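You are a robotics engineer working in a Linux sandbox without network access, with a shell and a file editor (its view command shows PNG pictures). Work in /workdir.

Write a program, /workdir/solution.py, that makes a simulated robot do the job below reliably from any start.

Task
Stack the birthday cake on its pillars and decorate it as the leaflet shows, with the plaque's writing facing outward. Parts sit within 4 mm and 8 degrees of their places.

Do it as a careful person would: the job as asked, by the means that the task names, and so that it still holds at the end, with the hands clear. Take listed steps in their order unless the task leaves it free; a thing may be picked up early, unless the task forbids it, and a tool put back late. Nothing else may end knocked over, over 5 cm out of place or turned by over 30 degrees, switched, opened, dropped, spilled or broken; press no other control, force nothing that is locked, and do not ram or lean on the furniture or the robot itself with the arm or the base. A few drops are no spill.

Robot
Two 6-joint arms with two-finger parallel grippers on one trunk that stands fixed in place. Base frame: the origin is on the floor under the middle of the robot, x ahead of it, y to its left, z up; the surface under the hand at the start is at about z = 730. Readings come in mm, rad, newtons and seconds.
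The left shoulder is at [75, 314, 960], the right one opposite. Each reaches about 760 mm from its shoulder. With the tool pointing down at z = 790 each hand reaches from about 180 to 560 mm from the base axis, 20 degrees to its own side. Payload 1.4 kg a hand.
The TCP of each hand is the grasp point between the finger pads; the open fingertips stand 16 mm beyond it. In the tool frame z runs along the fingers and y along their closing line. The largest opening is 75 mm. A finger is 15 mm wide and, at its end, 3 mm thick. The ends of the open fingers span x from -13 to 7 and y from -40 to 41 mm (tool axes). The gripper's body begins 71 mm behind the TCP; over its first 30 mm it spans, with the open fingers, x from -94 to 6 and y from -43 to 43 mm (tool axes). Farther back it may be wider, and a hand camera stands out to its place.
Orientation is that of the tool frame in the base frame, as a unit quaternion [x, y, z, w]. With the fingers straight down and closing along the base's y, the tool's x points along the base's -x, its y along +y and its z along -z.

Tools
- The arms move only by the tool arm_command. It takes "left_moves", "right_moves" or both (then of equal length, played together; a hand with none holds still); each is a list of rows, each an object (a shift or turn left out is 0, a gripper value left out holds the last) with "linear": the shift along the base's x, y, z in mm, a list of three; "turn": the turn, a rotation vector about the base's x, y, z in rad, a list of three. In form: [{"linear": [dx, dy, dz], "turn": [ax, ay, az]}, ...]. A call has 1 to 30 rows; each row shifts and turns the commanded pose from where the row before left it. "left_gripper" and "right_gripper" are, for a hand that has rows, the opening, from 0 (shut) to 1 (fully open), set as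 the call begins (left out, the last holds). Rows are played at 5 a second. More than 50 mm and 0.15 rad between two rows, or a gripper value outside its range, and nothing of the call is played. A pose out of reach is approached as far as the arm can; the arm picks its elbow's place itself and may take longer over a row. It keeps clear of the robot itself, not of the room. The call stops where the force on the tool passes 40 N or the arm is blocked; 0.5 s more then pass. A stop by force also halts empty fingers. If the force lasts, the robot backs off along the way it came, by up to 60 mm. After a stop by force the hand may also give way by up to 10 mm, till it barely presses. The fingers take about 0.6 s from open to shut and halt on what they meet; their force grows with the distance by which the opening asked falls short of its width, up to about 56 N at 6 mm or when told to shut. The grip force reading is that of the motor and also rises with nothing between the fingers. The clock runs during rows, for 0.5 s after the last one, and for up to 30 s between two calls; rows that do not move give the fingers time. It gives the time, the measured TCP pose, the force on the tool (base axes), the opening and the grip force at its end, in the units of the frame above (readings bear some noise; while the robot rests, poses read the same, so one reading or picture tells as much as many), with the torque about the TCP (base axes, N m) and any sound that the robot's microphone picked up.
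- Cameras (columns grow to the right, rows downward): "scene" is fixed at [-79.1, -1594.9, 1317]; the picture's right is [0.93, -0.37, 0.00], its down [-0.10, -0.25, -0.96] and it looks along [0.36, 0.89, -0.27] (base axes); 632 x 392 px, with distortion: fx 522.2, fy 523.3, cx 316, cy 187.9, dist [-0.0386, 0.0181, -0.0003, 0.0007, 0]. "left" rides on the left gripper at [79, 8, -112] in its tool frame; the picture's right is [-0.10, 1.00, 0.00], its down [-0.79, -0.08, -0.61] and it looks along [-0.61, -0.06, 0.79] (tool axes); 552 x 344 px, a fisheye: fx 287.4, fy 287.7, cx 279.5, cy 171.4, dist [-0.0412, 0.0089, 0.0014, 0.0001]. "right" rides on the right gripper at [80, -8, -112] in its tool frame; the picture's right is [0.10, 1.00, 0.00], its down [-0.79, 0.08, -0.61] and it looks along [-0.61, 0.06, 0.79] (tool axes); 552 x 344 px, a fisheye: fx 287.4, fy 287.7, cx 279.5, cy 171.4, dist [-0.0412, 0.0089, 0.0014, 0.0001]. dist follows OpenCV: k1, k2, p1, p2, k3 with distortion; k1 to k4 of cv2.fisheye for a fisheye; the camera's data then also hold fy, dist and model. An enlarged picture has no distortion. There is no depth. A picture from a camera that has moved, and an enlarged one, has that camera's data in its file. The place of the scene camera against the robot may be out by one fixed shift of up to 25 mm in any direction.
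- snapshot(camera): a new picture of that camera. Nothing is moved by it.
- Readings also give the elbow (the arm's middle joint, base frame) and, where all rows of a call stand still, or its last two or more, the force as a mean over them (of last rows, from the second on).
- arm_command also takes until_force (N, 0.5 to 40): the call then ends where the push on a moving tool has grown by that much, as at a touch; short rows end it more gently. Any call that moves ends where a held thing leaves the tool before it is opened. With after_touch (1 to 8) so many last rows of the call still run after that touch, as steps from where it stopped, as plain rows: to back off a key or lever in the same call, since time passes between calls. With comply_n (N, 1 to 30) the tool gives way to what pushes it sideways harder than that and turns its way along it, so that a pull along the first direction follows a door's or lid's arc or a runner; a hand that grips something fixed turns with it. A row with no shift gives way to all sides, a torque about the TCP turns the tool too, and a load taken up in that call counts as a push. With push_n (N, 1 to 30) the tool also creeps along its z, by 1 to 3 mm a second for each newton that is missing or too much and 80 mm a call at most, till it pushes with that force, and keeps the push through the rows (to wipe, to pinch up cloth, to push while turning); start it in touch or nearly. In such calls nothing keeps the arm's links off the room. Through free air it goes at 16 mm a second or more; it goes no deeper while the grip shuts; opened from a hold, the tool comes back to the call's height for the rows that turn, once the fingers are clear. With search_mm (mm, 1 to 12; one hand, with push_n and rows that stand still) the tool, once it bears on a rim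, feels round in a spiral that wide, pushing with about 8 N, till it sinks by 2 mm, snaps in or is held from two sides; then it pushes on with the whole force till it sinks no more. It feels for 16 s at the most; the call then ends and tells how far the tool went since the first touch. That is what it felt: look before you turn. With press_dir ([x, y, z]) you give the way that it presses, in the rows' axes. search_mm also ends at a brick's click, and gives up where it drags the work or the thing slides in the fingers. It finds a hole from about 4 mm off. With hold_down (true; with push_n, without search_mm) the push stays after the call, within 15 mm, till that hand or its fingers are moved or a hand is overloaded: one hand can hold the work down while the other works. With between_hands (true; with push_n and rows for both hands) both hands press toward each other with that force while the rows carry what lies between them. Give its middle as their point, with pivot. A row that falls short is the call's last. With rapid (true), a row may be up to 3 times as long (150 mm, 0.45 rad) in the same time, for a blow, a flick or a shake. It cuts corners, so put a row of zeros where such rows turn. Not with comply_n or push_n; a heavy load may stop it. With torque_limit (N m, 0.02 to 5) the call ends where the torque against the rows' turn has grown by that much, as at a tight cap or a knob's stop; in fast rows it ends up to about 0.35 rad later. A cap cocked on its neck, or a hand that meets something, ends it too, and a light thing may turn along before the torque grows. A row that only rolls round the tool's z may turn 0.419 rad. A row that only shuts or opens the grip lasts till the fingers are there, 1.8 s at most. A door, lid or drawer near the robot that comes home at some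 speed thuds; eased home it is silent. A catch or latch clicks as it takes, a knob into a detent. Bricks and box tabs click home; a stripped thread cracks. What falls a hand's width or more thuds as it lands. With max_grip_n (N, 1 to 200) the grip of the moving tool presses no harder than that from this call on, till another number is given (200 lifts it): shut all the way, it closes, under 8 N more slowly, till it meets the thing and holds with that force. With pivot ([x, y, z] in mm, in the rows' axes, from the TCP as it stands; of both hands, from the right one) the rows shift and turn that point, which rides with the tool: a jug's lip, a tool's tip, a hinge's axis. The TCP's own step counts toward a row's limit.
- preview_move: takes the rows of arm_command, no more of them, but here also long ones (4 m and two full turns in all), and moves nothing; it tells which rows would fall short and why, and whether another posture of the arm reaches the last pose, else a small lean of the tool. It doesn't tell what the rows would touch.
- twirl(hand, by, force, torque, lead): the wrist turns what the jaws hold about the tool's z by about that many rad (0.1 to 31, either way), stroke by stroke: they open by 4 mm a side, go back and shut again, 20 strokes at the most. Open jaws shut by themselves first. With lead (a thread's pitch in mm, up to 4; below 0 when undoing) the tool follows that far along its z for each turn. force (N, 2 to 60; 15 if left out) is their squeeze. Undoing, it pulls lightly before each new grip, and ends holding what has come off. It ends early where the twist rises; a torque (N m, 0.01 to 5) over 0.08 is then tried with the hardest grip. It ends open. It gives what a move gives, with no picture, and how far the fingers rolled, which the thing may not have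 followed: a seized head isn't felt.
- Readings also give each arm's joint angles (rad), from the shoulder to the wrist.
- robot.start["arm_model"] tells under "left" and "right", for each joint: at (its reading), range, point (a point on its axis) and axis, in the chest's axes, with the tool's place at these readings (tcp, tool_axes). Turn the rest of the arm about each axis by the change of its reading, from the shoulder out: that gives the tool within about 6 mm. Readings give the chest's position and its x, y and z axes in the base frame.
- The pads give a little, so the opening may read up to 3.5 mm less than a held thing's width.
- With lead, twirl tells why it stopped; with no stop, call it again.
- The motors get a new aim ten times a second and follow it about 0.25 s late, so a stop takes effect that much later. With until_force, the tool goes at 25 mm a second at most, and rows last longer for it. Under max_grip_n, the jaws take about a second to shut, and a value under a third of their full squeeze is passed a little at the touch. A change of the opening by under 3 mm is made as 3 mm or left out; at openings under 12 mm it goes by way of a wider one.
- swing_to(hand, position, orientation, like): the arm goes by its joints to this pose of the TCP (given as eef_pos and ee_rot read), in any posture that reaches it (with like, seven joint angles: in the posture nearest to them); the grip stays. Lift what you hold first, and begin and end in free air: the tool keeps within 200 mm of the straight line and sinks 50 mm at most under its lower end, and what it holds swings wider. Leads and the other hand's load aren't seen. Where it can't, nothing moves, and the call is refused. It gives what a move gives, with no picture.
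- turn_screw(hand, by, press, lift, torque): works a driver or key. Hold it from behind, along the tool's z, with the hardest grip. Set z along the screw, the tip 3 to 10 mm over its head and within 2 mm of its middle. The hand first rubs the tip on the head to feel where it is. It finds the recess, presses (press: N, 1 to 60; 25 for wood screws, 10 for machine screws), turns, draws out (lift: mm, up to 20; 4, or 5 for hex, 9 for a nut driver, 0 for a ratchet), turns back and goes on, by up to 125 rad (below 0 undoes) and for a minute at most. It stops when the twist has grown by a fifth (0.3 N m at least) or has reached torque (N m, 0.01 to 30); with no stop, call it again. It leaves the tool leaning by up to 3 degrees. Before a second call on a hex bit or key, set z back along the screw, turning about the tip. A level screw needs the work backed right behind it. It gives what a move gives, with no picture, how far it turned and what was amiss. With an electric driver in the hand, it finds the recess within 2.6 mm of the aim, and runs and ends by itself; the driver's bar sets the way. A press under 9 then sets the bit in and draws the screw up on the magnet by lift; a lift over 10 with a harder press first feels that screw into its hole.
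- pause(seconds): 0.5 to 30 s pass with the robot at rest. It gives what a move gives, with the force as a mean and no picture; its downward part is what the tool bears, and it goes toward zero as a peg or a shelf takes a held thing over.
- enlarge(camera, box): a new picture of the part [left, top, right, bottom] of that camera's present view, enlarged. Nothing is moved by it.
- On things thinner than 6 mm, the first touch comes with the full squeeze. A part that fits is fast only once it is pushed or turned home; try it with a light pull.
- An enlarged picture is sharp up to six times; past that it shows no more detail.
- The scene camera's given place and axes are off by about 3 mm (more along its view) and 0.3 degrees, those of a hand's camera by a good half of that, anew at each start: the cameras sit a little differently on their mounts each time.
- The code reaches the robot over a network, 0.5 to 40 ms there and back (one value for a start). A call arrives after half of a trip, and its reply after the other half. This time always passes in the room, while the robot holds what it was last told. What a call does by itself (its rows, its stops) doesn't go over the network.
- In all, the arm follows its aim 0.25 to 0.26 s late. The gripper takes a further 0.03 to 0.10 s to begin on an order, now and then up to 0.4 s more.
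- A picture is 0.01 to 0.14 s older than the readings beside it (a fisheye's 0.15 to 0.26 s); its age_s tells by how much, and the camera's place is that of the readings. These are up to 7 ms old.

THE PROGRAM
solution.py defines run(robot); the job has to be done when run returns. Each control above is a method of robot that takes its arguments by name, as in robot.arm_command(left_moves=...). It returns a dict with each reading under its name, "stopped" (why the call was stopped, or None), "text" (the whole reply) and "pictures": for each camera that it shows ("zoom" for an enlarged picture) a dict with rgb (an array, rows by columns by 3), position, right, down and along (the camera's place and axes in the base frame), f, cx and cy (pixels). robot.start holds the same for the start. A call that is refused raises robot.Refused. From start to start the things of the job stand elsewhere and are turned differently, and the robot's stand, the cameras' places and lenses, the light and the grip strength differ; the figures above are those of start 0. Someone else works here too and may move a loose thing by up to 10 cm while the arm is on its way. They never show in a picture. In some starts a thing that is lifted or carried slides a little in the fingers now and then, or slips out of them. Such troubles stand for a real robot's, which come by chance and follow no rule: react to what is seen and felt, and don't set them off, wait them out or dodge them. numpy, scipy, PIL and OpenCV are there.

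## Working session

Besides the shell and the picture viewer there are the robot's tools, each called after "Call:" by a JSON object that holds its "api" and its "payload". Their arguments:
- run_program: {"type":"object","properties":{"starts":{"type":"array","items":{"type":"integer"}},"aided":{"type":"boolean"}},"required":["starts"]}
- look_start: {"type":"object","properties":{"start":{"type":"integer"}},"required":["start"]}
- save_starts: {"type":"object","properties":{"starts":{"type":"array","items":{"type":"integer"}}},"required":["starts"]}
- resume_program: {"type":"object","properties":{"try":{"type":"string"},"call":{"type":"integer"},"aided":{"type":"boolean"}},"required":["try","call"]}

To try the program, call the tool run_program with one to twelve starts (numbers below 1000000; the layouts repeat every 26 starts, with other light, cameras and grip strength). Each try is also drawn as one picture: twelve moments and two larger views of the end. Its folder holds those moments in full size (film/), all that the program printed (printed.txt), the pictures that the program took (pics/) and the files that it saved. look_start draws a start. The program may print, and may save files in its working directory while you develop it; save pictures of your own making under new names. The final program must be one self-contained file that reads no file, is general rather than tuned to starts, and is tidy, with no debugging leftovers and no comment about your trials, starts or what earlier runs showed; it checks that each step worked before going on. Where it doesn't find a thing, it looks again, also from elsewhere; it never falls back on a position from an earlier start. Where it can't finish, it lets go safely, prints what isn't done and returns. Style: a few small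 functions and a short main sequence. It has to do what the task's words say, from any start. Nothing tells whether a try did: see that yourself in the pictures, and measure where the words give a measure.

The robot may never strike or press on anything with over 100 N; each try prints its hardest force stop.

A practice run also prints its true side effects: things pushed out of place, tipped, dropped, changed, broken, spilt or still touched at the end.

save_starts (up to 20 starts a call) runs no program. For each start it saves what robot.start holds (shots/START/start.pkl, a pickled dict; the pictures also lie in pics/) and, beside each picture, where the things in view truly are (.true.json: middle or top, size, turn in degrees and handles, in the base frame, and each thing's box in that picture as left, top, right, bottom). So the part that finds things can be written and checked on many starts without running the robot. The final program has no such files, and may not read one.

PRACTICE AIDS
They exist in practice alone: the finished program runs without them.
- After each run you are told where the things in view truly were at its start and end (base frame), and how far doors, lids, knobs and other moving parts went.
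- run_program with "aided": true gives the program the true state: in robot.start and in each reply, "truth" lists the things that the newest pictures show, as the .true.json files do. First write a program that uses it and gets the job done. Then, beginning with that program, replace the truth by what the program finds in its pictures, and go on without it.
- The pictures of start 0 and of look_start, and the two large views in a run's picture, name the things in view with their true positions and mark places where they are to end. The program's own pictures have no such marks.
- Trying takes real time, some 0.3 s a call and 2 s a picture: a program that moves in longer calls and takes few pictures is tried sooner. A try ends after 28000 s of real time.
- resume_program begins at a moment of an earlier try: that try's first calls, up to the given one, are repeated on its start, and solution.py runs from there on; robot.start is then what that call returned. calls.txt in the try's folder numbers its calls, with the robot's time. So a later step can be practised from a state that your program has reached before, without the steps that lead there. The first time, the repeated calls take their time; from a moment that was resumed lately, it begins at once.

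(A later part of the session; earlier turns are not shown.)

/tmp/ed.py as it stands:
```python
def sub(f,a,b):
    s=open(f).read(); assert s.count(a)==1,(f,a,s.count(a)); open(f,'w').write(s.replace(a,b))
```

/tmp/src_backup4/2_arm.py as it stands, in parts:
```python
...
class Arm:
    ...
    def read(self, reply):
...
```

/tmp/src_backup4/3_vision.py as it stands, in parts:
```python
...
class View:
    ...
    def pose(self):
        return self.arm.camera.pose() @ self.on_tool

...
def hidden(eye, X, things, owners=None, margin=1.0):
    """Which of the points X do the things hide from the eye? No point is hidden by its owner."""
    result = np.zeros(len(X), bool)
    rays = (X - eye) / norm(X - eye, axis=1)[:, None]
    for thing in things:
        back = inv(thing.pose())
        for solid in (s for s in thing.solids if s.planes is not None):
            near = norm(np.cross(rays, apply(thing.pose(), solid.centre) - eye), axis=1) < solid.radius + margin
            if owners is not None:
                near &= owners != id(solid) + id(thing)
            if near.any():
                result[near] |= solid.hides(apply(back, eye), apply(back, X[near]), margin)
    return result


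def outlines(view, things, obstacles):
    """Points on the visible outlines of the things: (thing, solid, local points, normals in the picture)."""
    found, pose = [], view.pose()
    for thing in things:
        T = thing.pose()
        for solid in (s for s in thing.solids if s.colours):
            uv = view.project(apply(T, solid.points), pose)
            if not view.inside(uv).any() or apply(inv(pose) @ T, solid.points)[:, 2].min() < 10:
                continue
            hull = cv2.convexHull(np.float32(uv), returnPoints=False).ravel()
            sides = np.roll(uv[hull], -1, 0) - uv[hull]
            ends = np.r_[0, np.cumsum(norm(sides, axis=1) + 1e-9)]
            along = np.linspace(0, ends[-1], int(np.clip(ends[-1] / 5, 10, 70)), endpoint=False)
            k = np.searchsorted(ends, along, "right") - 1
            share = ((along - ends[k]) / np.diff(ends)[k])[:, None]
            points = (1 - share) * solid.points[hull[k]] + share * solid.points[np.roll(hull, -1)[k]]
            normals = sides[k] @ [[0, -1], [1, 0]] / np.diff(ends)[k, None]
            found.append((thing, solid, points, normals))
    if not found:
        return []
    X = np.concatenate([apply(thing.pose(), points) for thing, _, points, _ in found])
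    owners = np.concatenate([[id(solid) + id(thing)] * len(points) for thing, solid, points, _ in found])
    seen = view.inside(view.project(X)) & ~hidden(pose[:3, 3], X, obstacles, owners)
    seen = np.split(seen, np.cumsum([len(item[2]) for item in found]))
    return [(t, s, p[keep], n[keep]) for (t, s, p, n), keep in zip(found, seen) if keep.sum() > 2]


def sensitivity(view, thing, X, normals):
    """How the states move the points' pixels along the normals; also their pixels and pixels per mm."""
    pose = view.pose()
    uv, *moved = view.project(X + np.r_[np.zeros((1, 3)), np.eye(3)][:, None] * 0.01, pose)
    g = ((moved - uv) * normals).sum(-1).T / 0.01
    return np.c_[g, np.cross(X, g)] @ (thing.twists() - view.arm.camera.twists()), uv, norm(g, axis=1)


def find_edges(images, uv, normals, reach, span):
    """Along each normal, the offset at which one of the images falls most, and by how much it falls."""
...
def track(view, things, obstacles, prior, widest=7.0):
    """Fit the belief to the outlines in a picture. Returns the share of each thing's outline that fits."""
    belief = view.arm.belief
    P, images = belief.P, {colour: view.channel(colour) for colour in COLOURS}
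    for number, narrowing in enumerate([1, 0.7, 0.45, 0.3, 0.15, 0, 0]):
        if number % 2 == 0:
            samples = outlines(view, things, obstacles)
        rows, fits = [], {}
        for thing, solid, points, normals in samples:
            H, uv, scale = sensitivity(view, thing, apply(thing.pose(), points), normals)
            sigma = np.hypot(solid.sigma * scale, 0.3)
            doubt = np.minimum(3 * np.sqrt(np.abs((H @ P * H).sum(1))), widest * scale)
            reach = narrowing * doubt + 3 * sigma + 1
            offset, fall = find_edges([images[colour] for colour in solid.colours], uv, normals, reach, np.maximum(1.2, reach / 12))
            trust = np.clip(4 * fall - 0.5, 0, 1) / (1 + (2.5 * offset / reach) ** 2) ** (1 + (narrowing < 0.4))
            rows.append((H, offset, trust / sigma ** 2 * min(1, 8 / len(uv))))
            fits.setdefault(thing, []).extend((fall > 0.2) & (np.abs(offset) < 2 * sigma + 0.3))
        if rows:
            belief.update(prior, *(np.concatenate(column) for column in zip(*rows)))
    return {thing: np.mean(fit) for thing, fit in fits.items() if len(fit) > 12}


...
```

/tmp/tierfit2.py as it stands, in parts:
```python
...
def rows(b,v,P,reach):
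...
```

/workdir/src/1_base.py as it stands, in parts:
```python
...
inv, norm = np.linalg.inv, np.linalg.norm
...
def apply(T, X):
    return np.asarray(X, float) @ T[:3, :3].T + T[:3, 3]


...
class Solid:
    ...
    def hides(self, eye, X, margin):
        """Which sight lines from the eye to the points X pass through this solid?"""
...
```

```bash
cd /workdir; export OMP_NUM_THREADS=1 OPENBLAS_NUM_THREADS=1; python3 - <<'EOF'
exec(open('/tmp/ed.py').read())
f='src/3_vision.py'
sub(f,'''        back = inv(thing.pose())
        for solid in (s for s in thing.solids if s.planes is not None):
            near = norm(np.cross(rays, apply(thing.pose(), solid.centre) - eye), axis=1) < solid.radius + margin
''','''        T = thing.pose()
        for solid in (s for s in thing.solids if s.planes is not None):
            centre = apply(T, solid.centre) - eye
            near = centre @ centre - (rays @ centre) ** 2 < (solid.radius + margin) ** 2
''')
sub(f,"solid.hides(apply(back, eye), apply(back, X[near]), margin)","solid.hides(apply(inv(T), eye), apply(inv(T), X[near]), margin)")
sub(f,'''            found.append((thing, solid, points, normals))
''','''            found.append((thing, solid, points, normals))
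            X.append(apply(T, points))
''')
sub(f,"    found, pose = [], view.pose()\n","    found, X, pose = [], [], view.pose()\n")
sub(f,'''    X = np.concatenate([apply(thing.pose(), points) for thing, _, points, _ in found])
''','''    X = np.concatenate(X)
''')
sub(f,'''        rows, fits = [], {}
        for thing, solid, points, normals in samples:
            H, uv, scale = sensitivity(view, thing, apply(thing.pose(), points), normals)
            sigma = np.hypot(solid.sigma * scale, 0.3)
            doubt = np.minimum(3 * np.sqrt(np.abs((H @ P * H).sum(1))), widest * scale)
            reach = narrowing * doubt + 3 * sigma + 1
            offset, fall = find_edges([images[colour] for colour in solid.colours], uv, normals, reach, np.maximum(1.2, reach / 12))
            trust = np.clip(4 * fall - 0.5, 0, 1) / (1 + (2.5 * offset / reach) ** 2) ** (1 + (narrowing < 0.4))
            rows.append((H, offset, trust / sigma ** 2 * min(1, 8 / len(uv))))
            fits.setdefault(thing, []).extend((fall > 0.2) & (np.abs(offset) < 2 * sigma + 0.3))
''','''        rows, fits = [], {}
        for (thing, colours, blur), pieces in itertools.groupby(samples, lambda s: (s[0], s[1].colours, s[1].sigma)):
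            points, normals, share = (np.concatenate(c) for c in zip(*((p, n, np.full(len(p), min(1, 8 / len(p)))) for _, _, p, n in pieces)))
            H, uv, scale = sensitivity(view, thing, apply(thing.pose(), points), normals)
            sigma = np.hypot(blur * scale, 0.3)
            doubt = np.minimum(3 * np.sqrt(np.abs((H @ P * H).sum(1))), widest * scale)
            reach = narrowing * doubt + 3 * sigma + 1
            offset, fall = find_edges([images[colour] for colour in colours], uv, normals, reach, np.maximum(1.2, reach / 12))
            trust = np.clip(4 * fall - 0.5, 0, 1) / (1 + (2.5 * offset / reach) ** 2) ** (1 + (narrowing < 0.4))
            rows.append((H, offset, trust / sigma ** 2 * share))
            fits.setdefault(thing, []).extend((fall > 0.2) & (np.abs(offset) < 2 * sigma + 0.3))
''') if 0 else 0
EOF
R1="044_start57 044_start70"; R2="044_start8 044_start76"
P="[([.5,.3,.5,.02,.05,.02],[.1,.1,.1,.004,.008,.004],[.2,.2,.3,.02,.04,.01],0.4)]"; Q="[([1.5,.3,1.5,.02,.05,.02],[.3,.1,.3,.004,.008,.004],[.5,.2,.7,.02,.04,.01],0.4)]"
time (python3 tools/replay.py "$P" $R1 $R2 > /tmp/r1.txt 2>&1 & python3 tools/replay.py "$Q" $R1 $R2 > /tmp/r2.txt 2>&1; wait); cat /tmp/r1.txt /tmp/r2.txt | grep -v Warn | cut -c1-330
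```

```text
75
[0.5, 0.3, 0.5, 0.02, 0.05, 0.02] [0.1, 0.1, 0.1, 0.004, 0.008, 0.004] [0.2, 0.2, 0.3, 0.02, 0.04, 0.01] 0.4
   pillar 12 mean [0.27 0.29] sd [2.1  0.38] max [6.43 1.17] fit 0.63 | stuck []
   rose 31 mean [-0.78 -0.31] sd [1.25 0.94] max [3.98 2.36] fit 0.32 | stuck []
   plaque 3 mean [ 0.89 -0.32] sd [0.76 0.74] max [1.61 1.26] fit 0.42 | stuck [[0.5, 1.7, -4.1]]
   crown 2 mean [ 0.15 -0.26] sd [0.2 0.6] max [0.35 0.86] fit 0.6 | stuck [[-6.4, -0.3, -0.8], [-16.8, 0.9, 0.3]]
   candle 16 mean [-0.04 -0.2 ] sd [0.93 0.21] max [1.74 0.59] fit 0.59 | stuck [[5.0, -2.2, -1.0], [7.8, -0.3, -1.0], [4.4, -0.3, -0.1], [-1.5, 0.2, -3.9], [8.8, -0.8, -1.0], [7.0, -0.8, 0.1], [4.5, -0.1, 0.1], [6.0, 0.4, -0.7]]
75
[1.5, 0.3, 1.5, 0.02, 0.05, 0.02] [0.3, 0.1, 0.3, 0.004, 0.008, 0.004] [0.5, 0.2, 0.7, 0.02, 0.04, 0.01] 0.4
   pillar 12 mean [1.28 0.34] sd [2.59 0.42] max [6.62 1.17] fit 0.61 | stuck []
   rose 31 mean [-1.09 -0.31] sd [0.96 0.94] max [4.24 2.44] fit 0.88 | stuck []
   plaque 3 mean [0.14 0.02] sd [0.25 0.42] max [0.42 0.54] fit 0.6 | stuck [[0.5, 1.7, -4.0]]
   crown 2 mean [ 0.97 -0.34] sd [0.28 0.56] max [1.25 0.89] fit 0.59 | stuck [[-5.9, -0.4, -1.7], [-16.0, 0.9, -1.2]]
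   candle 16 mean [-0.98 -0.19] sd [0.55 0.24] max [1.68 0.8 ] fit 0.59 | stuck [[3.0, -2.1, -0.6], [5.2, -0.1, 0.5], [3.2, -0.2, 0.6], [-2.5, 0.1, -3.0], [8.9, -0.8, -1.1], [5.2, -0.7, 0.7], [3.7, -0.0, 0.5], [1.9, 0.5, 0.2]]
real	6m35.759s
user	10m49.954s
sys	0m8.868s
```

```bash
cd /workdir && wc -l src/*.py && cat build.sh && cat src/1_base.py src/2_arm.py
```

```text
  208 src/1_base.py
  245 src/2_arm.py
  231 src/3_vision.py
   92 src/4_models.py
  196 src/5_world.py
  234 src/6_parts.py
  112 src/7_slide.py
  152 src/8_tier.py
  103 src/9_main.py
 1573 total
#!/bin/bash
# build.sh [extra files]: joins the sources into solution.py
cat src/[1-9]_*.py "$@" > solution.py
import collections
import contextlib
import functools
import itertools

import cv2
import numpy as np
from scipy import ndimage
from scipy.spatial import ConvexHull
from scipy.spatial.transform import Rotation

UP = np.array([0.0, 0.0, 1.0])
inv, norm = np.linalg.inv, np.linalg.norm


class Trouble(Exception):
    """A step did not work."""


class Unreachable(Trouble):
    """No pose of the hand serves while things stand as they do."""


class Hopeless(Trouble):
    """Trying again would not help."""


class Moved(Trouble):
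    """An arm has not met a thing where it was."""

    def __init__(self, arm, thing):
        super().__init__(f"the {thing.name} is not where it was")
        self.arm, self.thing = arm, thing


# ---------------------------------------------------------------- geometry

def rot(vector):
    return cv2.Rodrigues(np.asarray(vector, float))[0]


def rotvec(R):
    return Rotation.from_matrix(R).as_rotvec()


def frame(p=(0, 0, 0), R=np.eye(3)):
    T = np.eye(4)
    T[:3, :3], T[:3, 3] = R, p
    return T


def apply(T, X):
    return np.asarray(X, float) @ T[:3, :3].T + T[:3, 3]


def polar(radius, degrees, z=0.0):
    return np.array([radius * np.cos(np.radians(degrees)), radius * np.sin(np.radians(degrees)), z])


def bearing(vector):
    return np.degrees(np.arctan2(vector[1], vector[0]))


def turned(degrees):
    return rot(UP * np.radians(degrees))


def pointing(azimuth, pitch, roll=0.0):
    """Tool axes: fingers pitched up from straight down toward the azimuth (degrees)."""
    return Rotation.from_euler("ZYZ", [azimuth, 180 - pitch, roll], degrees=True).as_matrix()


def raised(T, height):
    return frame(UP * height) @ T


def between(A, B, s):
    return frame(A[:3, 3] + s * (B[:3, 3] - A[:3, 3]), rot(s * rotvec(B[:3, :3] @ A[:3, :3].T)) @ A[:3, :3])


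def glide(A, B, step):
    """Poses from A to B, at most `step` mm apart."""
    return [between(A, B, s) for s in np.linspace(0, 1, max(4, int(norm(A[:3, 3] - B[:3, 3]) / step) + 2))]


def eased(path):
    """The path with a last short step, which makes for a gentle stop."""
    return path if len(path) < 2 else [*path[:-1], 0.25 * path[-2] + 0.75 * path[-1], path[-1]]


def difference(A, B):
    """Shift and turn that take pose B to pose A."""
    return np.r_[A[:3, 3] - B[:3, 3], rotvec(A[:3, :3] @ B[:3, :3].T)]


class Belief:
    """Kalman state shared by the arms' joint errors and the poses of all things."""

    def __init__(self):
        self.x, self.P = np.zeros(0), np.zeros((0, 0))

    def add(self, sigma):
        index = len(self.x) + np.arange(len(sigma))
        self.x, self.P = np.pad(self.x, (0, len(sigma))), np.pad(self.P, (0, len(sigma)))
        self.reset(index, sigma)
        return index

    def reset(self, index, sigma):
        self.x[index], self.P[index], self.P[:, index] = 0, 0, 0
        self.loosen(index, sigma)

    def loosen(self, index, sigma, keep=np.ones(6)):
        self.x[index] *= keep
        self.P[index] *= keep[:, None]
        self.P[:, index] *= keep
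        self.P[index, index] += np.square(sigma)

    def save(self):
        return self.x.copy(), self.P.copy()

    def restore(self, state):
        self.x, self.P = state[0].copy(), state[1].copy()

    def update(self, prior, H, residual, weight):
        """One pass of an iterated update; `prior` is the state before the first pass."""
        x, P = prior
        self.P = np.linalg.solve(np.eye(len(x)) + P @ (H.T * weight) @ H, P)
        self.x = x + self.P @ (H.T @ (weight * (residual + H @ (self.x - x))))


class Solid:
    """A convex piece of a thing. Its colours tell its outline in a picture, true to `sigma` mm."""

    def __init__(self, points, colours="", sigma=0.3):
        self.points, self.colours, self.sigma = np.asarray(points, float), colours.split(), sigma
        self.centre = self.points.mean(0)
        self.radius = norm(self.points - self.centre, axis=1).max()
        self.planes = None
        if np.ptp(self.points, axis=0).min() > 0:
            self.planes = np.unique(ConvexHull(self.points).equations.round(4), axis=0)

    def distance(self, X):
        return (X @ self.planes[:, :3].T + self.planes[:, 3]).max(-1)

    def hides(self, eye, X, margin):
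        """Which sight lines from the eye to the points X pass through this solid?"""
        length = norm(X - eye, axis=1)
        start = self.planes[:, :3] @ eye + self.planes[:, 3] - margin
        slope = (X - eye) @ self.planes[:, :3].T / length[:, None] + 1e-12
        enter = np.where(slope < 0, -start / slope, 0).max(1)
        leave = np.where(slope > 0, -start / slope, np.inf).min(1)
        return (enter < leave) & (leave > 0) & (enter < length - 4 * margin)


def lathe(profile, centre=(0, 0, 0)):
    """Points of a round body from (height, radius) pairs."""
    angles = np.linspace(0, 360, 20 + int(max(r for _, r in profile) / 2), endpoint=False)
    rings = [ring for a, b in zip(profile, profile[1:]) for ring in np.linspace(a, b, int(abs(a[0] - b[0]) / 20) + 2)[1:]]
    return np.array([polar(r, a, z) + centre for z, r in profile[:1] + rings for a in angles])


def box(x, y, z):
    return np.array(list(itertools.product(x, y, z)), float)


def wire(*corners):
    """Points along the edges of the convex body with these corners."""
    corners = np.concatenate(corners)
    edges = {pair for face in ConvexHull(corners).simplices for pair in itertools.combinations(sorted(face), 2)}
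    return np.concatenate([np.linspace(corners[a], corners[b], int(norm(corners[a] - corners[b]) / 12) + 2) for a, b in edges])


class Thing:
    """A rigid body whose pose on its parent (a thing, an arm or the room) is part of the belief.

    Its marks (point, colour, radius) are the spots by which it is found in a picture.
    """

    def __init__(self, belief, name, solids=(), marks=()):
        self.belief, self.name, self.solids, self.marks = belief, name, list(solids), list(marks)
        self.index = belief.add([0] * 6)
        self.parent, self.base = None, np.eye(4)

    def put(self, parent, base, sigma):
        self.parent, self.base = parent, base
        self.belief.reset(self.index, sigma)
        return self

    def loosen(self, sigma, about=(0, 0, 0)):
        """Allow for a shift, and for a turn about that point of the thing."""
        spread = np.block([[np.eye(3), np.cross(about, np.eye(3)).T], [np.zeros((3, 3)), np.eye(3)]]) * sigma
        self.belief.P[np.ix_(self.index, self.index)] += spread @ spread.T

    def local(self):
        x = self.belief.x[self.index]
        return self.base @ frame(x[:3], rot(x[3:]))

    def pose(self):
        return self.parent.pose() @ self.local() if self.parent else self.local()

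    def twists(self):
        """How each state moves the body: velocity at the base origin above, spin below."""
        J = self.parent.twists() if self.parent else np.zeros((6, len(self.belief.x)))
        T = self.pose()
        axes = (T @ inv(self.local()) @ self.base)[:3, :3]
        J[:3, self.index[:3]], J[3:, self.index[3:]] = axes, axes
        J[:3, self.index[3:]] = np.cross(T[:3, 3], axes.T).T
        return J


# ---------------------------------------------------------------- arms

WRIST = [-44, 0, -186]


def finger(side):
    """A finger's tip, whose outline tells where the camera sits on the hand, its middle and its root."""
    tip, neck, knee = box([-4, 6.85], [0, 2.4], [14.6]), box([-19, 6.9], [0, 5.35], [-2]), box([-38], [0, 14], [-25])
    pieces = wire(tip, neck), wire(neck, knee, box([-38, 7], [0, 28], [-55])), wire(knee, box([-94, 7], [0, 28], [-55, -71]))
    return [Solid(piece * [1, side, 1], colours, 0.2) for piece, colours in zip(pieces, ("dark", "", ""))]


def palm():
    return [Solid(wire(box([-94, 6], [-45, 45], [-60, -101]))), Solid(lathe([(-101, 36), (-205, 38)], (-44, 0, 0)))]


def camera_on_stalk():
    return [Solid(wire(box([-10], [-10, 10], [-122, -145]), box([72, 108], [-25, 25], [-113, -147])))]


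class Arm:
    """One arm. Its poses are true ones: the readings plus the joint errors that the pictures show."""

    OFFSET = np.array([14, 55, 55, 55, 35, 40]) / 1000
    STIFFNESS = np.array([80, 80, 80, 10, 10, 10]) * 1000
    DRIFT = np.array([4, 4, 5, 7, 7, 8]) / 1000
    NOISE = np.array([2, 4, 6.5, 3.8, 3.5, 3.5]) / 1000
    USED = [0, 1, 3, 4, 5, 6]

    def __init__(self, robot, side, belief):
        self.robot, self.side, self.belief = robot, side, belief
        model, chest = robot.start["arm_model"][side], np.array(robot.start["chest position"])
        self.zero, self.range, self.points, self.axes = (np.array(model[key])[self.USED]
                                                         for key in ("at", "range", "point", "axis"))
        self.points, self.axes = self.points + chest, self.axes / norm(self.axes, axis=1)[:, None]
        self.rest = frame(model["tcp"] + chest, Rotation.from_matrix(np.array(model["tool_axes"]).T).as_matrix())
        self.offset, self.drift = belief.add(self.OFFSET), belief.add(self.DRIFT)
        H = np.zeros((3, len(belief.x)))
        H[:, self.offset] = self.jacobian(self.zero)[:3]
        belief.update(belief.save(), H, np.zeros(3), np.full(3, 1 / 5 ** 2))  # the fingertips are read to a few mm
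        self.camera = Thing(belief, "camera", camera_on_stalk()).put(self, np.eye(4), [2] * 3 + [0.003] * 3)
        self.body = [Thing(belief, "hand", solids).put(self, np.eye(4), [0] * 6)
                     for solids in (finger(1), finger(-1), palm())]
        self.sag, self.way, self.play = np.zeros(6), np.zeros(6), np.array([7.5, 25, 17, 17, 14, 15]) / 1000
        self.q = self.zero
        self.read(robot.start)
        self.synchronise()

    def chain(self, q):
        R, t, points, axes = np.eye(3), np.zeros(3), [], []
        for point, axis, angle in zip(self.points, self.axes, q - self.zero):
            points.append(R @ point + t)
            axes.append(R @ axis)
            turn = rot(axis * angle)
            t, R = t + R @ (point - turn @ point), R @ turn
        return frame(t, R) @ self.rest, np.array(points), np.array(axes)

    def fk(self, q):
        return self.chain(q)[0]

    def jacobian(self, q, at=None):
        T, points, axes = self.chain(q)
        return np.r_[np.cross(axes, (T[:3, 3] if at is None else at) - points).T, axes.T]

    def error(self):
        return self.belief.x[self.offset] + self.belief.x[self.drift]

    def pose(self):
        return self.fk(self.q + self.error())

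    def twists(self):
        J = np.zeros((6, len(self.belief.x)))
        J[:, self.offset] = J[:, self.drift] = self.jacobian(self.q + self.error(), np.zeros(3))
        return J

    def joints(self, T, seed=None):
        """The joint readings that put the tool at T, or None if it is out of reach."""
        weight, error = np.array([1, 1, 1, 200, 200, 200]), self.error()
        q = self.q if seed is None else seed
        for _ in range(25):
            miss = weight * difference(T, self.fk(q + error))
            if norm(miss) < 0.05:
                return q if np.all((q > self.range[:, 0] + 0.06) & (q < self.range[:, 1] - 0.06)) and q[2] < 2.7 else None
            J = weight[:, None] * self.jacobian(q + error)
            step = np.linalg.solve(J.T @ J + 10 * np.eye(6), J.T @ miss)
            q = q + step * min(1, 0.4 / np.abs(step).max())
            q[2] = max(q[2], 0.45)
        return None

    def posture(self, T):
        """The joint readings for T, wherever the arm is now."""
        azimuth = self.azimuth(apply(T, WRIST))
        x, y, z = turned(-azimuth) @ T[:3, 2]
        seeds = [np.array([np.radians(azimuth) * self.axes[0, 2], 0.7, 1.4, 0.9 - np.arctan2(x, -z), np.arccos(side), roll])
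                 for side in (y, -y) for roll in (0, 1.4, -1.4)]
        return self.joints(T, min(seeds, key=lambda q: norm(difference(T, self.fk(q))[3:])))

    def read(self, reply):
        get = lambda key: np.array(reply[f"{self.side}_{key}"])
        q, weight = get("joint angles")[self.USED], np.array([4, 4, 4, 700, 700, 700])
        miss = difference(frame(get("eef_pos"), Rotation.from_quat(get("ee_rot")).as_matrix()), self.fk(q))
        J = weight[:, None] * self.jacobian(q)
        q = q + np.linalg.solve(J.T @ J + 1e6 * np.eye(6), J.T @ (weight * miss))
        keep = np.exp(-np.abs(q - self.q) / 0.2)
        self.belief.loosen(self.drift, self.DRIFT * np.sqrt(1 - keep ** 2), keep)
        self.q, self.width, self.force = q, float(get("gripper_width")), get("wrist_force")
        self.body[0].base, self.body[1].base = frame([0, self.width / 2, 0]), frame([0, -self.width / 2, 0])

    def azimuth(self, point):
        """The direction from this arm's base to the point, in degrees."""
        return bearing(point - self.points[0])

    def synchronise(self):
        """Make the commanded pose the present one."""
        self.command, T = self.q, self.fk(self.q)
        with contextlib.suppress(self.robot.Refused):
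            self.read(self.robot.swing_to(hand=self.side, position=T[:3, 3].tolist(),
                                          orientation=Rotation.from_matrix(T[:3, :3]).as_quat().tolist()))

    def follow(self, path, learn=True):
        """Lead the joints through a path, each one ahead by its friction's dead band, which is learnt.

        A joint that is to stay is told the middle of its band, where no noise stirs it.
        """
        commands, last, lag, start = [], self.q, self.command - self.q, self.q
        for q in path:
            self.way = np.sign(q - last) * (np.abs(q - last) > 3e-4)
            new = self.sag + self.way * self.play
            if np.abs(new - lag).max() > 0.01:
                commands.append(last + lag + 0.8 * (new - lag))
            commands.append(q + new)
            last, lag = q, new
        drive({self: commands + commands[-1:] * 2})
        if learn:
            surprise = np.clip(path[-1] - self.q, -0.012, 0.012) * np.abs(self.way)
            pulled = (self.way * (self.q - start) > 0.002) | (self.way * surprise > 0)
            self.sag = self.sag + 0.2 * surprise * pulled
            self.play = self.play + 0.12 * self.way * surprise * pulled

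    def line(self, poses, step, q=None):
        """Joint readings along straight lines through the poses, or None if that is out of reach."""
        q = self.q if q is None else q
        path, T = [], self.fk(q + self.error())
        for goal in poses:
            gap = difference(goal, T)
            n = int(max(norm(gap[:3]) / step, norm(gap[3:]) / 0.12)) + 1
            for s in np.arange(1, n + 1) / n:
                q = self.joints(between(T, goal, s), q)
                if q is None:
                    return None
                path.append(q)
            T = goal
        return path

    def move(self, *poses, step=35.0, learn=True):
        path = self.line(poses, step)
        if path is None:
            raise Trouble(f"the {self.side} arm cannot reach")
        self.follow(eased(path), learn)

    def slant(self, point):
        """The way in which a point rises when only the shoulder turns, per mm of height."""
        way = self.jacobian(self.q + self.error(), point)[:3, 1]
        return way / way[2]

    def nudge(self, goal, point, learn=True):
        """One fine step toward the goal, by those joints that gain more than their scatter costs.

        `point` (tool frame) is the spot that counts. Returns False if no step would help.
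        """
        T, weight = self.pose(), np.diag([1, 1, 0.4, 40, 40, 30])
        weight[:2, 2] = -self.slant(apply(T, point))[:2]
        miss = difference(goal @ frame(point), T @ frame(point))
        J = weight @ self.jacobian(self.q + self.error(), apply(T, point))
        scatter, best = (self.NOISE * norm(J, axis=0)) ** 2, (norm(weight @ miss) ** 2, np.zeros(6))
        for used in itertools.product([0, 1], repeat=6):
            step = np.linalg.solve((J * used).T @ (J * used) + 60 * np.eye(6), (J * used).T @ weight @ miss)
            cost = norm(J @ step - weight @ miss) ** 2 + scatter @ used
            if cost < best[0] - 1e-6:
                best = cost, step
        if best[1].any():
            n = int(norm(miss[:3]) / 4) + 1
            self.follow([self.q + best[1] * k / n for k in range(1, n + 1)], learn)
        return best[1].any()

    def settle(self, goal, point=(0, 0, 0), tries=4):
        """Nudge until no step would help. Returns False if none was needed."""
        return sum(1 for _ in itertools.takewhile(lambda _: self.nudge(goal, point), range(tries))) > 0

    def strained(self, poses, point, force):
        """Commands that take the tool through the poses while it exerts the force at that point of it."""
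        path, commands = [self.q], []
        for T in poses:
            path.append(self.joints(T, path[-1]))
            if path[-1] is None:
                raise Trouble(f"the {self.side} arm cannot reach")
        self.way, path = np.clip((path[4] - path[1]) / 0.002, -1, 1), path[1:2] * 2 + path[1:] + path[-1:] * 2
        for last, q in zip(path[:1] + path, path):
            self.way = np.clip(self.way + (q - last) / 0.005 * (len(commands) > 5), -1, 1)
            J = self.jacobian(q + self.error(), apply(self.fk(q + self.error()), point))[:3]
            commands.append(q + self.sag + self.way * self.play + J.T @ force / self.STIFFNESS)
        return commands + np.outer(np.clip(1 - np.arange(1, len(path) + 1) / 4, 0, 1), self.command - commands[0])

    def haul(self, start, goal, point, force, step=5.0):
        drive({self: self.strained(glide(start, goal, step), point, force)})

    def shake(self):
        """Stir the joints that steer the tool sideways within their dead bands, so that they give way to it."""
        stir = 0.8 * self.play * [[1, 0, 0, 1, 1, 0], [-1, 0, 0, 1, -1, 0]]
        middle, self.way = self.command - self.way * np.abs(stir[0]) / 0.8, self.way * (stir[0] == 0)
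        drive({self: [middle + sign * way for way in stir for sign in (1, 1, -1, -1)] + [middle] * 2})

    def relax(self):
        self.haul(self.pose(), self.pose(), np.zeros(3), np.zeros(3))

    def load(self, point):
        """The force with which the tool pushes at that point of it, told by how far the joints trail."""
        J = self.jacobian(self.q + self.error(), apply(self.pose(), point))[:3]
        trail = self.command - self.q - self.sag - self.way * self.play
        return np.linalg.lstsq((J / self.STIFFNESS / self.play).T, trail / self.play)[0]

    def grip(self, width, force=200):
        drive({self: [self.command] * 4}, **{f"{self.side}_gripper": min(width / 75, 1.0)}, max_grip_n=force)


def drive(plans, **options):
    """Play the joint commands planned for one arm, or for both in step."""
    rows = []
    for commands in zip(*plans.values()):
        steps = np.array([difference(arm.fk(q), arm.fk(arm.command)) for arm, q in zip(plans, commands)])
        n = int(max(norm(steps[:, :3], axis=1).max() / 49, norm(steps[:, 3:], axis=1).max() / 0.145)) + 1
        rows += [[{"linear": step[:3], "turn": step[3:]} for step in (steps / n).tolist()]] * n
        for arm, q in zip(plans, commands):
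            arm.command = q
    for start in range(0, len(rows), 30):
        moves = {f"{arm.side}_moves": [row[k] for row in rows[start:start + 30]] for k, arm in enumerate(plans)}
        reply = arm.robot.arm_command(**moves, **options)
        for arm in plans:
            arm.read(reply)
        if reply["stopped"] or "out of reach" in reply["text"]:
            for arm in plans:
                arm.synchronise()
            raise Trouble(f"an arm was stopped ({reply['stopped'] or 'out of reach'})")
```

```bash
cd /workdir && cat src/3_vision.py src/4_models.py
```

```text
# ---------------------------------------------------------------- vision

# Weights on log red, green and blue that make a colour stand out, and the contrast to expect of it.
COLOURS = {"pink": ((1, -2, 1), 0.8), "yellow": ((0, 1, -1), 0.7), "blue": ((-1, 0, 1), 0.8), "cream": ((-1, 2, -1), 0.8),
           "white": ((-1.075, -0.06, 0.985), 0.2), "dark": ((-0.5, -0.4, -0.1), 0.4), "light": ((0.5, 0.4, 0.1), 0.25)}


class View:
    """A picture from a hand camera, whole or enlarged round a point; valid while that arm rests."""

    def __init__(self, arm, point=None, half=None):
        self.arm = arm
        arm.belief.loosen(arm.drift, [0.0008] * 6)
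        if point is None:
            self.take(arm.robot.snapshot(camera=arm.side)["pictures"][arm.side])
        else:
            self.take(arm.robot.start["pictures"][arm.side], arm.zero)
            size = np.clip(half * self.f[0] / norm(point - self.pose()[:3, 3]), 35, 150)
            centre = np.clip(self.project(point), size, np.array(self.log.shape[1::-1]) - size)
            corners = [int(v) for v in (*(centre - size), *(centre + size))]
            self.take(arm.robot.enlarge(camera=arm.side, box=corners)["pictures"]["zoom"])

    def take(self, picture, q=None):
        self.log = np.log(cv2.GaussianBlur(picture["rgb"].astype(np.float32), (0, 0), 0.8) + 8)
        self.f = np.array([picture["f"], picture.get("fy", picture["f"])])
        self.c, self.dist = np.array([picture["cx"], picture["cy"]]), picture.get("dist")
        axes = Rotation.from_matrix(np.array([picture[k] for k in ("right", "down", "along")]).T).as_matrix()
        self.on_tool = inv(self.arm.fk(self.arm.q if q is None else q)) @ frame(picture["position"], axes)

    def pose(self):
        return self.arm.camera.pose() @ self.on_tool

    def project(self, X, pose=None):
        X = apply(inv(self.pose() if pose is None else pose), X)
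        if self.dist is None:
            return X[..., :2] / np.maximum(X[..., 2:], 1) * self.f + self.c
        r = norm(X[..., :2], axis=-1, keepdims=True) + 1e-9
        angle = np.arctan2(r, X[..., 2:])
        return X[..., :2] / r * angle * np.polyval([*self.dist[::-1], 1], angle ** 2) * self.f + self.c

    def channel(self, colour):
        weights, contrast = COLOURS[colour]
        return self.log @ np.float32(weights) / contrast

    def inside(self, uv):
        framed = np.all((uv > 3) & (uv < np.array(self.log.shape[1::-1]) - 4), -1)
        return framed if self.dist is None else framed & (norm(uv - self.c, axis=-1) < 285)

    def spots(self, colour, radius):
        """How much each pixel looks like the middle of a spot of that colour and size."""
        image = cv2.GaussianBlur(self.channel(colour), (0, 0), 0.35 * radius)
        ring = [cv2.warpAffine(image, np.c_[np.eye(2), polar(1.8 * radius + 1, angle)[:2]], image.shape[::-1],
                               borderMode=cv2.BORDER_REPLICATE) for angle in range(0, 360, 30)]
        spots = image - np.sort(ring, axis=0)[-3 if colour == "dark" else -5]
        for thing in self.arm.body[:2]:
            for solid in thing.solids:
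                uv = self.project(apply(thing.pose(), solid.points))
                cv2.fillConvexPoly(spots, cv2.convexHull(np.int32(np.clip(uv, -9999, 9999))), 0)
        return spots


def hidden(eye, X, things, owners=None, margin=1.0):
    """Which of the points X do the things hide from the eye? No point is hidden by its owner."""
    result = np.zeros(len(X), bool)
    rays = (X - eye) / norm(X - eye, axis=1)[:, None]
    for thing in things:
        T = thing.pose()
        for solid in (s for s in thing.solids if s.planes is not None):
            centre = apply(T, solid.centre) - eye
            near = centre @ centre - (rays @ centre) ** 2 < (solid.radius + margin) ** 2
            if owners is not None:
                near &= owners != id(solid) + id(thing)
            if near.any():
                result[near] |= solid.hides(apply(inv(T), eye), apply(inv(T), X[near]), margin)
    return result


def outlines(view, things, obstacles):
    """Points on the visible outlines of the things: (thing, solid, local points, normals in the picture)."""
    found, X, pose = [], [], view.pose()
    for thing in things:
        T = thing.pose()
        for solid in (s for s in thing.solids if s.colours):
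            uv = view.project(apply(T, solid.points), pose)
            if not view.inside(uv).any() or apply(inv(pose) @ T, solid.points)[:, 2].min() < 10:
                continue
            hull = cv2.convexHull(np.float32(uv), returnPoints=False).ravel()
            sides = np.roll(uv[hull], -1, 0) - uv[hull]
            ends = np.r_[0, np.cumsum(norm(sides, axis=1) + 1e-9)]
            along = np.linspace(0, ends[-1], int(np.clip(ends[-1] / 5, 10, 70)), endpoint=False)
            k = np.searchsorted(ends, along, "right") - 1
            share = ((along - ends[k]) / np.diff(ends)[k])[:, None]
            points = (1 - share) * solid.points[hull[k]] + share * solid.points[np.roll(hull, -1)[k]]
            normals = sides[k] @ [[0, -1], [1, 0]] / np.diff(ends)[k, None]
            found.append((thing, solid, points, normals))
            X.append(apply(T, points))
    if not found:
        return []
    X = np.concatenate(X)
    owners = np.concatenate([[id(solid) + id(thing)] * len(points) for thing, solid, points, _ in found])
    seen = view.inside(view.project(X)) & ~hidden(pose[:3, 3], X, obstacles, owners)
    seen = np.split(seen, np.cumsum([len(item[2]) for item in found]))
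    return [(t, s, p[keep], n[keep]) for (t, s, p, n), keep in zip(found, seen) if keep.sum() > 2]


def sensitivity(view, thing, X, normals):
    """How the states move the points' pixels along the normals; also their pixels and pixels per mm."""
    pose = view.pose()
    uv, *moved = view.project(X + np.r_[np.zeros((1, 3)), np.eye(3)][:, None] * 0.01, pose)
    g = ((moved - uv) * normals).sum(-1).T / 0.01
    return np.c_[g, np.cross(X, g)] @ (thing.twists() - view.arm.camera.twists()), uv, norm(g, axis=1)


def find_edges(images, uv, normals, reach, span):
    """Along each normal, the offset at which one of the images falls most, and by how much it falls."""
    steps, rows = np.linspace(-1, 1, 31), np.arange(len(uv))
    offsets = steps * reach[:, None]
    pixels = [(uv[:, None] + (offsets + side * span[:, None])[..., None] * normals[:, None]).transpose(2, 0, 1)[::-1] for side in (-1, 1)]
    fall = np.max([np.subtract(*(ndimage.map_coordinates(image, at, order=1, mode="nearest") for at in pixels)) for image in images], 0)
    peaks = (fall[:, 1:-1] >= fall[:, :-2]) & (fall[:, 1:-1] >= fall[:, 2:])
    k = (np.clip(fall[:, 1:-1], 0, 0.8) * peaks * (1 - 0.7 * steps[1:-1] ** 2)).argmax(1) + 1
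    a, b, c = fall[rows, k - 1], fall[rows, k], fall[rows, k + 1]
    fine = np.clip(0.5 * (a - c) / np.minimum(a - 2 * b + c, -1e-6), -0.5, 0.5)
    return offsets[rows, k] + fine * reach / 15, b * peaks[rows, k - 1]


def track(view, things, obstacles, prior, widest=7.0):
    """Fit the belief to the outlines in a picture. Returns the share of each thing's outline that fits."""
    belief = view.arm.belief
    P, images = belief.P, {colour: view.channel(colour) for colour in COLOURS}
    for number, narrowing in enumerate([1, 0.7, 0.45, 0.3, 0.15, 0, 0]):
        if number % 2 == 0:
            samples = outlines(view, things, obstacles)
        rows, fits = [], {}
        for thing, solid, points, normals in samples:
            H, uv, scale = sensitivity(view, thing, apply(thing.pose(), points), normals)
            sigma = np.hypot(solid.sigma * scale, 0.3)
            doubt = np.minimum(3 * np.sqrt(np.abs((H @ P * H).sum(1))), widest * scale)
            reach = narrowing * doubt + 3 * sigma + 1
            offset, fall = find_edges([images[colour] for colour in solid.colours], uv, normals, reach, np.maximum(1.2, reach / 12))
            trust = np.clip(4 * fall - 0.5, 0, 1) / (1 + (2.5 * offset / reach) ** 2) ** (1 + (narrowing < 0.4))
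            rows.append((H, offset, trust / sigma ** 2 * min(1, 8 / len(uv))))
            fits.setdefault(thing, []).extend((fall > 0.2) & (np.abs(offset) < 2 * sigma + 0.3))
        if rows:
            belief.update(prior, *(np.concatenate(column) for column in zip(*rows)))
    return {thing: np.mean(fit) for thing, fit in fits.items() if len(fit) > 12}


def match(view, things, obstacles, prior, span=18):
    """Fit the belief coarsely by sliding the things' outlines over the picture as a whole."""
    samples, pose = outlines(view, things, obstacles), view.pose()
    grid = np.arange(-span, span + 1, 1.5)
    shifts, score, slopes = box(grid, grid, [-10, -5, 0, 5, 10]) @ pose[:3, :3].T, 0, {}
    if not samples:
        return
    X = [apply(thing.pose(), points) for thing, _, points, _ in samples]
    blur = 1.2 * view.f[0] / np.median(norm(np.concatenate(X) - pose[:3, 3], axis=1))
    for colour in {solid.colours[0] for _, solid, _, _ in samples}:
        slopes[colour] = np.stack(np.gradient(cv2.GaussianBlur(view.channel(colour), (0, 0), blur))[::-1], -1) * 2.5 * blur
    for (_, solid, _, normals), points in zip(samples, X):
        some = slice(0, None, len(points) // 12 + 1)
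        uv = view.project(points[some] + shifts[:, None], pose)
        u, v = np.int32(np.clip(uv + 0.5, 0, np.array(view.log.shape[1::-1]) - 1)).transpose(2, 0, 1)
        score += (np.clip(-(slopes[solid.colours[0]][v, u] * normals[some]).sum(-1), -0.1, 0.4) * view.inside(uv)).sum(1)
    shift = shifts[np.argmax(score * (1 - 0.2 * norm(shifts, axis=1) / span))]
    aims = [view.project(points.mean(0) + shift, pose) for points in X]
    for _ in range(3):
        rows = []
        for (thing, _, points, _), aim in zip(samples, aims):
            H, uv, scale = sensitivity(view, thing, apply(thing.pose(), [points.mean(0)] * 2), np.eye(2))
            rows.append((H, aim - uv[0], 1 / len(aims) / scale ** 2))
        view.arm.belief.update(prior, *(np.concatenate(column) for column in zip(*rows)))


def landmarks(view, group):
    """The group's visible marks in a picture: (thing, its point, map of likely middles, pixels per mm)."""
    found, maps, eye = [], {}, view.pose()[:3, 3]
    for thing in group:
        for point, colour, radius in thing.marks:
            if hidden(eye, apply(thing.pose(), [point]), [other for other in group if other is not thing]).any():
                continue
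            scale = view.f[0] / norm(apply(thing.pose(), point) - eye)
            key = colour, 1.25 ** round(np.log(np.clip(radius * scale, 2, 50)) / np.log(1.25))
            if key not in maps:
                maps[key] = view.spots(*key)
            found.append((thing, point, maps[key], scale))
    return found


def search(view, marks, middle, span, swing):
    """Try the marks at all shifts and turns about the middle; yields the likeliest motions."""
    grid = np.arange(-span, span + 1, 5.0)
    shifts, turns = box(grid, grid, [0]), [rot(UP * angle) for angle in np.arange(-swing, swing + 0.01, 0.07)]
    score = 0
    for thing, point, spots, scale in marks:
        spots = ndimage.maximum_filter(np.clip(spots, 0, 0.5), int(8 * scale) | 1)
        spots = cv2.GaussianBlur(spots, (0, 0), 2.5 * scale)
        X = middle + np.array([R @ (apply(thing.pose(), point) - middle) for R in turns])
        uv = view.project(X[:, None] + shifts)
        score += view.inside(uv) * ndimage.map_coordinates(spots, uv.transpose(2, 0, 1)[::-1], order=1)
    for _ in range(5):
        turn, shift = np.unravel_index(score.argmax(), score.shape)
        yield frame(middle + shifts[shift], turns[turn]) @ frame(-middle)
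        score[max(turn - 3, 0):turn + 4, norm(shifts - shifts[shift], axis=1) < 15] = 0


def align(view, marks, prior, motion):
    """Fit the belief coarsely to the marks, first seeking them where the motion takes them.

    Returns the share of the marks that were met.
    """
    marks = [mark for mark in marks if view.inside(view.project(apply(motion @ mark[0].pose(), mark[1])))]
    for reach in (10, 8, 5, 4):
        met = []
        for thing, point, spots, scale in marks:
            guess, size = view.project(apply(motion @ thing.pose(), point)), int(reach * scale) + 2
            if view.inside(guess):
                patch = cv2.getRectSubPix(spots, (2 * size + 1,) * 2, guess)
                offset = np.array(np.unravel_index(patch.argmax(), patch.shape))[::-1] - size
                if patch.max() > 0.1 and norm(offset) < size - 0.5:
                    met.append((thing, point, guess + offset, 1 / (0.5 + 4 * scale ** 2 + 0.1 * offset @ offset)))
        for _ in range(3 if met else 0):
            rows = []
            for thing, point, spot, weight in met:
                H, uv, _ = sensitivity(view, thing, apply(thing.pose(), [point, point]), np.eye(2))
                rows.append((H, spot - uv[0], np.full(2, weight)))
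            view.arm.belief.update(prior, *(np.concatenate(column) for column in zip(*rows)))
        motion = np.eye(4)
    return len(met) / max(len(marks), 4)


# ---------------------------------------------------------------- the things
# A tier's frame lies in the middle of its top; a part's frame is where it meets the surface that it stands in.

TABLE = 730.0
PILLAR_SEATS = [polar(50, angle) for angle in (0, 120, -120)]
ROSE_SEATS = {"pink": [polar(94, angle) for angle in (-60, 60, -140, 140)],
              "yellow": [polar(94, angle) for angle in (-20, 20, -100, 100)]}
PLAQUE_SEAT = polar(92, 180)
CANDLE_SEATS = [polar(42, angle) for angle in (-60, 0, -120, 60, 180, 120)]
BLOCK_SEATS = np.array([(-28, -30, 0), (28, 30, 0), (28, -30, 0), (-28, 30, 2)])
TRAY_SEATS = box([-50.7, 0, 50.7], [104, 52, 0, -52, -104], [0])
TRAY = (["pink rose", "yellow rose"] * 2 + ["yellow rose", "pink rose", "yellow rose", "pink rose", "crown"]
        + ["candle"] * 6)
PILLAR_HEIGHT, PLATE_TOP, PLATE_BOTTOM = 62.2, -55.5, -58.6

# How unsure a pose is (mm, rad): of a thing on the table, and of a part in a hole or between the pads.
LOST, NUDGED = [70, 70, 0.4, 0, 0, 0.3], [1, 1, 0, 0, 0, 0.006]
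SEATED = [0.3, 0.3, 0.2, 0.008, 0.008, 0.01]
HELD, CARRIED, SLID = [0.3, 0.1, 0.3, 0.004, 0.01, 0.004], [0.8, 0.3, 1.5, 0.02, 0.05, 0.02], [2.5, 0.3, 4, 0.02, 0.1, 0.02]


def holes(seats, bore, rim):
    """Outlines and marks of chamfered holes in the icing."""
    return ([Solid(lathe([(z, radius)], seat), colour, 0.25) for seat in seats
             for z, radius, colour in ((0, rim, "white"), (-1, bore, "dark"))], [(seat, "dark", bore + 1) for seat in seats])


def holder(points, seats, bore):
    """A piece of wood with holes in its top."""
    return [Solid(points), *(Solid(lathe([(0, bore)], seat), "dark", 0.5) for seat in seats)], [(seat, "dark", bore) for seat in seats]


def large_tier():
    roses, pillars = holes(ROSE_SEATS["pink"] + ROSE_SEATS["yellow"], 3.4, 5.5), holes(PILLAR_SEATS, 5.4, 7.5)
    body = [Solid(lathe([(0, 111), (-2, 116), (-7, 118), (-55, 118)]), "white", 1.0),
            Solid(lathe([(-55, 119), (-78, 123)])), Solid(lathe([(-78, 140), (-90, 140)])),
            Solid(box([-3.5, 3.5], [-20.75, 20.75], [0]) + PLAQUE_SEAT, "dark", 0.25)]
    return body + roses[0] + pillars[0], roses[1] + pillars[1]


def small_tier():
    candles, centre = holes(CANDLE_SEATS, 2.9, 5.0), holes([np.zeros(3)], 3.6, 5.5)
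    body = [Solid(lathe([(0, 56.8), (-2, 61.3), (-6.5, 63.1), (-35.1, 63.1)]), "white light", 0.6),
            Solid(lathe([(-35.1, 63.2)]), "cream"), Solid(lathe([(-38, 62), (-51, 62)])), Solid(lathe([(-51, 67), (PLATE_TOP, 67)])),
            Solid(lathe([(PLATE_TOP, 84), (PLATE_BOTTOM, 84)]), "white", 0.4),
            *(Solid(lathe([(-74, 3), (-71, 6), (PLATE_BOTTOM, 6)], seat), "white") for seat in PILLAR_SEATS)]
    return body + candles[0] + centre[0], candles[1] + centre[1]


def pin(length, radius, taper):
    """A pin, and once more its tip, so that this counts for more."""
    tip = [(-length, 0.3 * radius), (taper - length, radius)]
    return [Solid(lathe(tip + [(top, radius)]), "white", 0.25) for top in (2, taper - length + 1)]


def pillar():
    profiles = [(0, 12.7), (4.1, 13), (4.8, 12.2)], [(2, 10.45), (50, 10.45)], [(47, 12.5), (60.5, 12.5), (PILLAR_HEIGHT, 11)]
    return ([*pin(42.7, 4.8, 6), *(Solid(lathe(profile), "white dark light") for profile in profiles), Solid(lathe([(60.6, 6.6)]), "dark")],
            [(UP * PILLAR_HEIGHT, "dark", 5.5), (UP * 58, "white", 13), (UP * 5, "white", 13)])


def plaque():
    corners = [np.r_[x, (polar(6, angle)[:2] + [20, 11]) * [sy, sz] + [0, 17]]
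               for x in (-2.5, 2.5) for sy in (-1, 1) for sz in (-1, 1) for angle in range(0, 91, 30)]
    return [Solid(box([-2.5, 2.5], [-19.5, 19.5], [-12, 0]), "dark"), Solid(corners, "dark")], []


def rose(colour):
    head = lathe([(0, 6), (3, 12.4), (9, 16), (16.4, 16.2), (20, 9.3)])
    return [*pin(23.7, 3, 3.2), Solid(head, colour, 0.9), Solid(lathe([(20.8, 3.2)]), "light", 0.2)], [(UP * 12, colour, 14)]


def crown():
    body = [Solid(lathe([(0, 12.9), (16, 14.2)]), "yellow"), Solid(lathe([(16, 14.2), (31, 15.5)]))]
    return [*pin(24, 3.05, 3.2), *body], [(UP * 14, "yellow", 14)]


def candle():
    profiles = [(2, 6.9), (12, 7.35)], [(11.6, 3.9), (55, 4), (58.5, 2)]
    return [*pin(19, 2.4, 3), *(Solid(lathe(profile), "blue") for profile in profiles), Solid(lathe([(58, 0.6), (60, 0.6)]))], [(UP * 7, "blue", 6)]


# How each part is held: grip height, opening, width between the pads, squeeze, length of its pin, hand pitches.
Hold = collections.namedtuple("Hold", "height opening width force pin pitches")
HOLDS = {"pillar": Hold(47, 45, 22.5, 35, 42.7, (25, 30, 20, 35, 40, 45, 50, 55)),
         "plaque": Hold(26, 72, 50.4, 20, 12, (20, 15, 25, 30, 35, 40, 45)),
         "pink rose": Hold(19, 48, 30, 20, 23.7, (25, 30, 20, 35, 15, 40)),
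         "yellow rose": Hold(19, 48, 30, 20, 23.7, (25, 30, 20, 35, 15, 40)),
         "crown": Hold(21, 46, 28.5, 20, 24, (30, 35, 25, 40, 45, 20)),
         "candle": Hold(32, 24, 6.4, 25, 19, (30, 35, 25, 40, 45, 20))}
```

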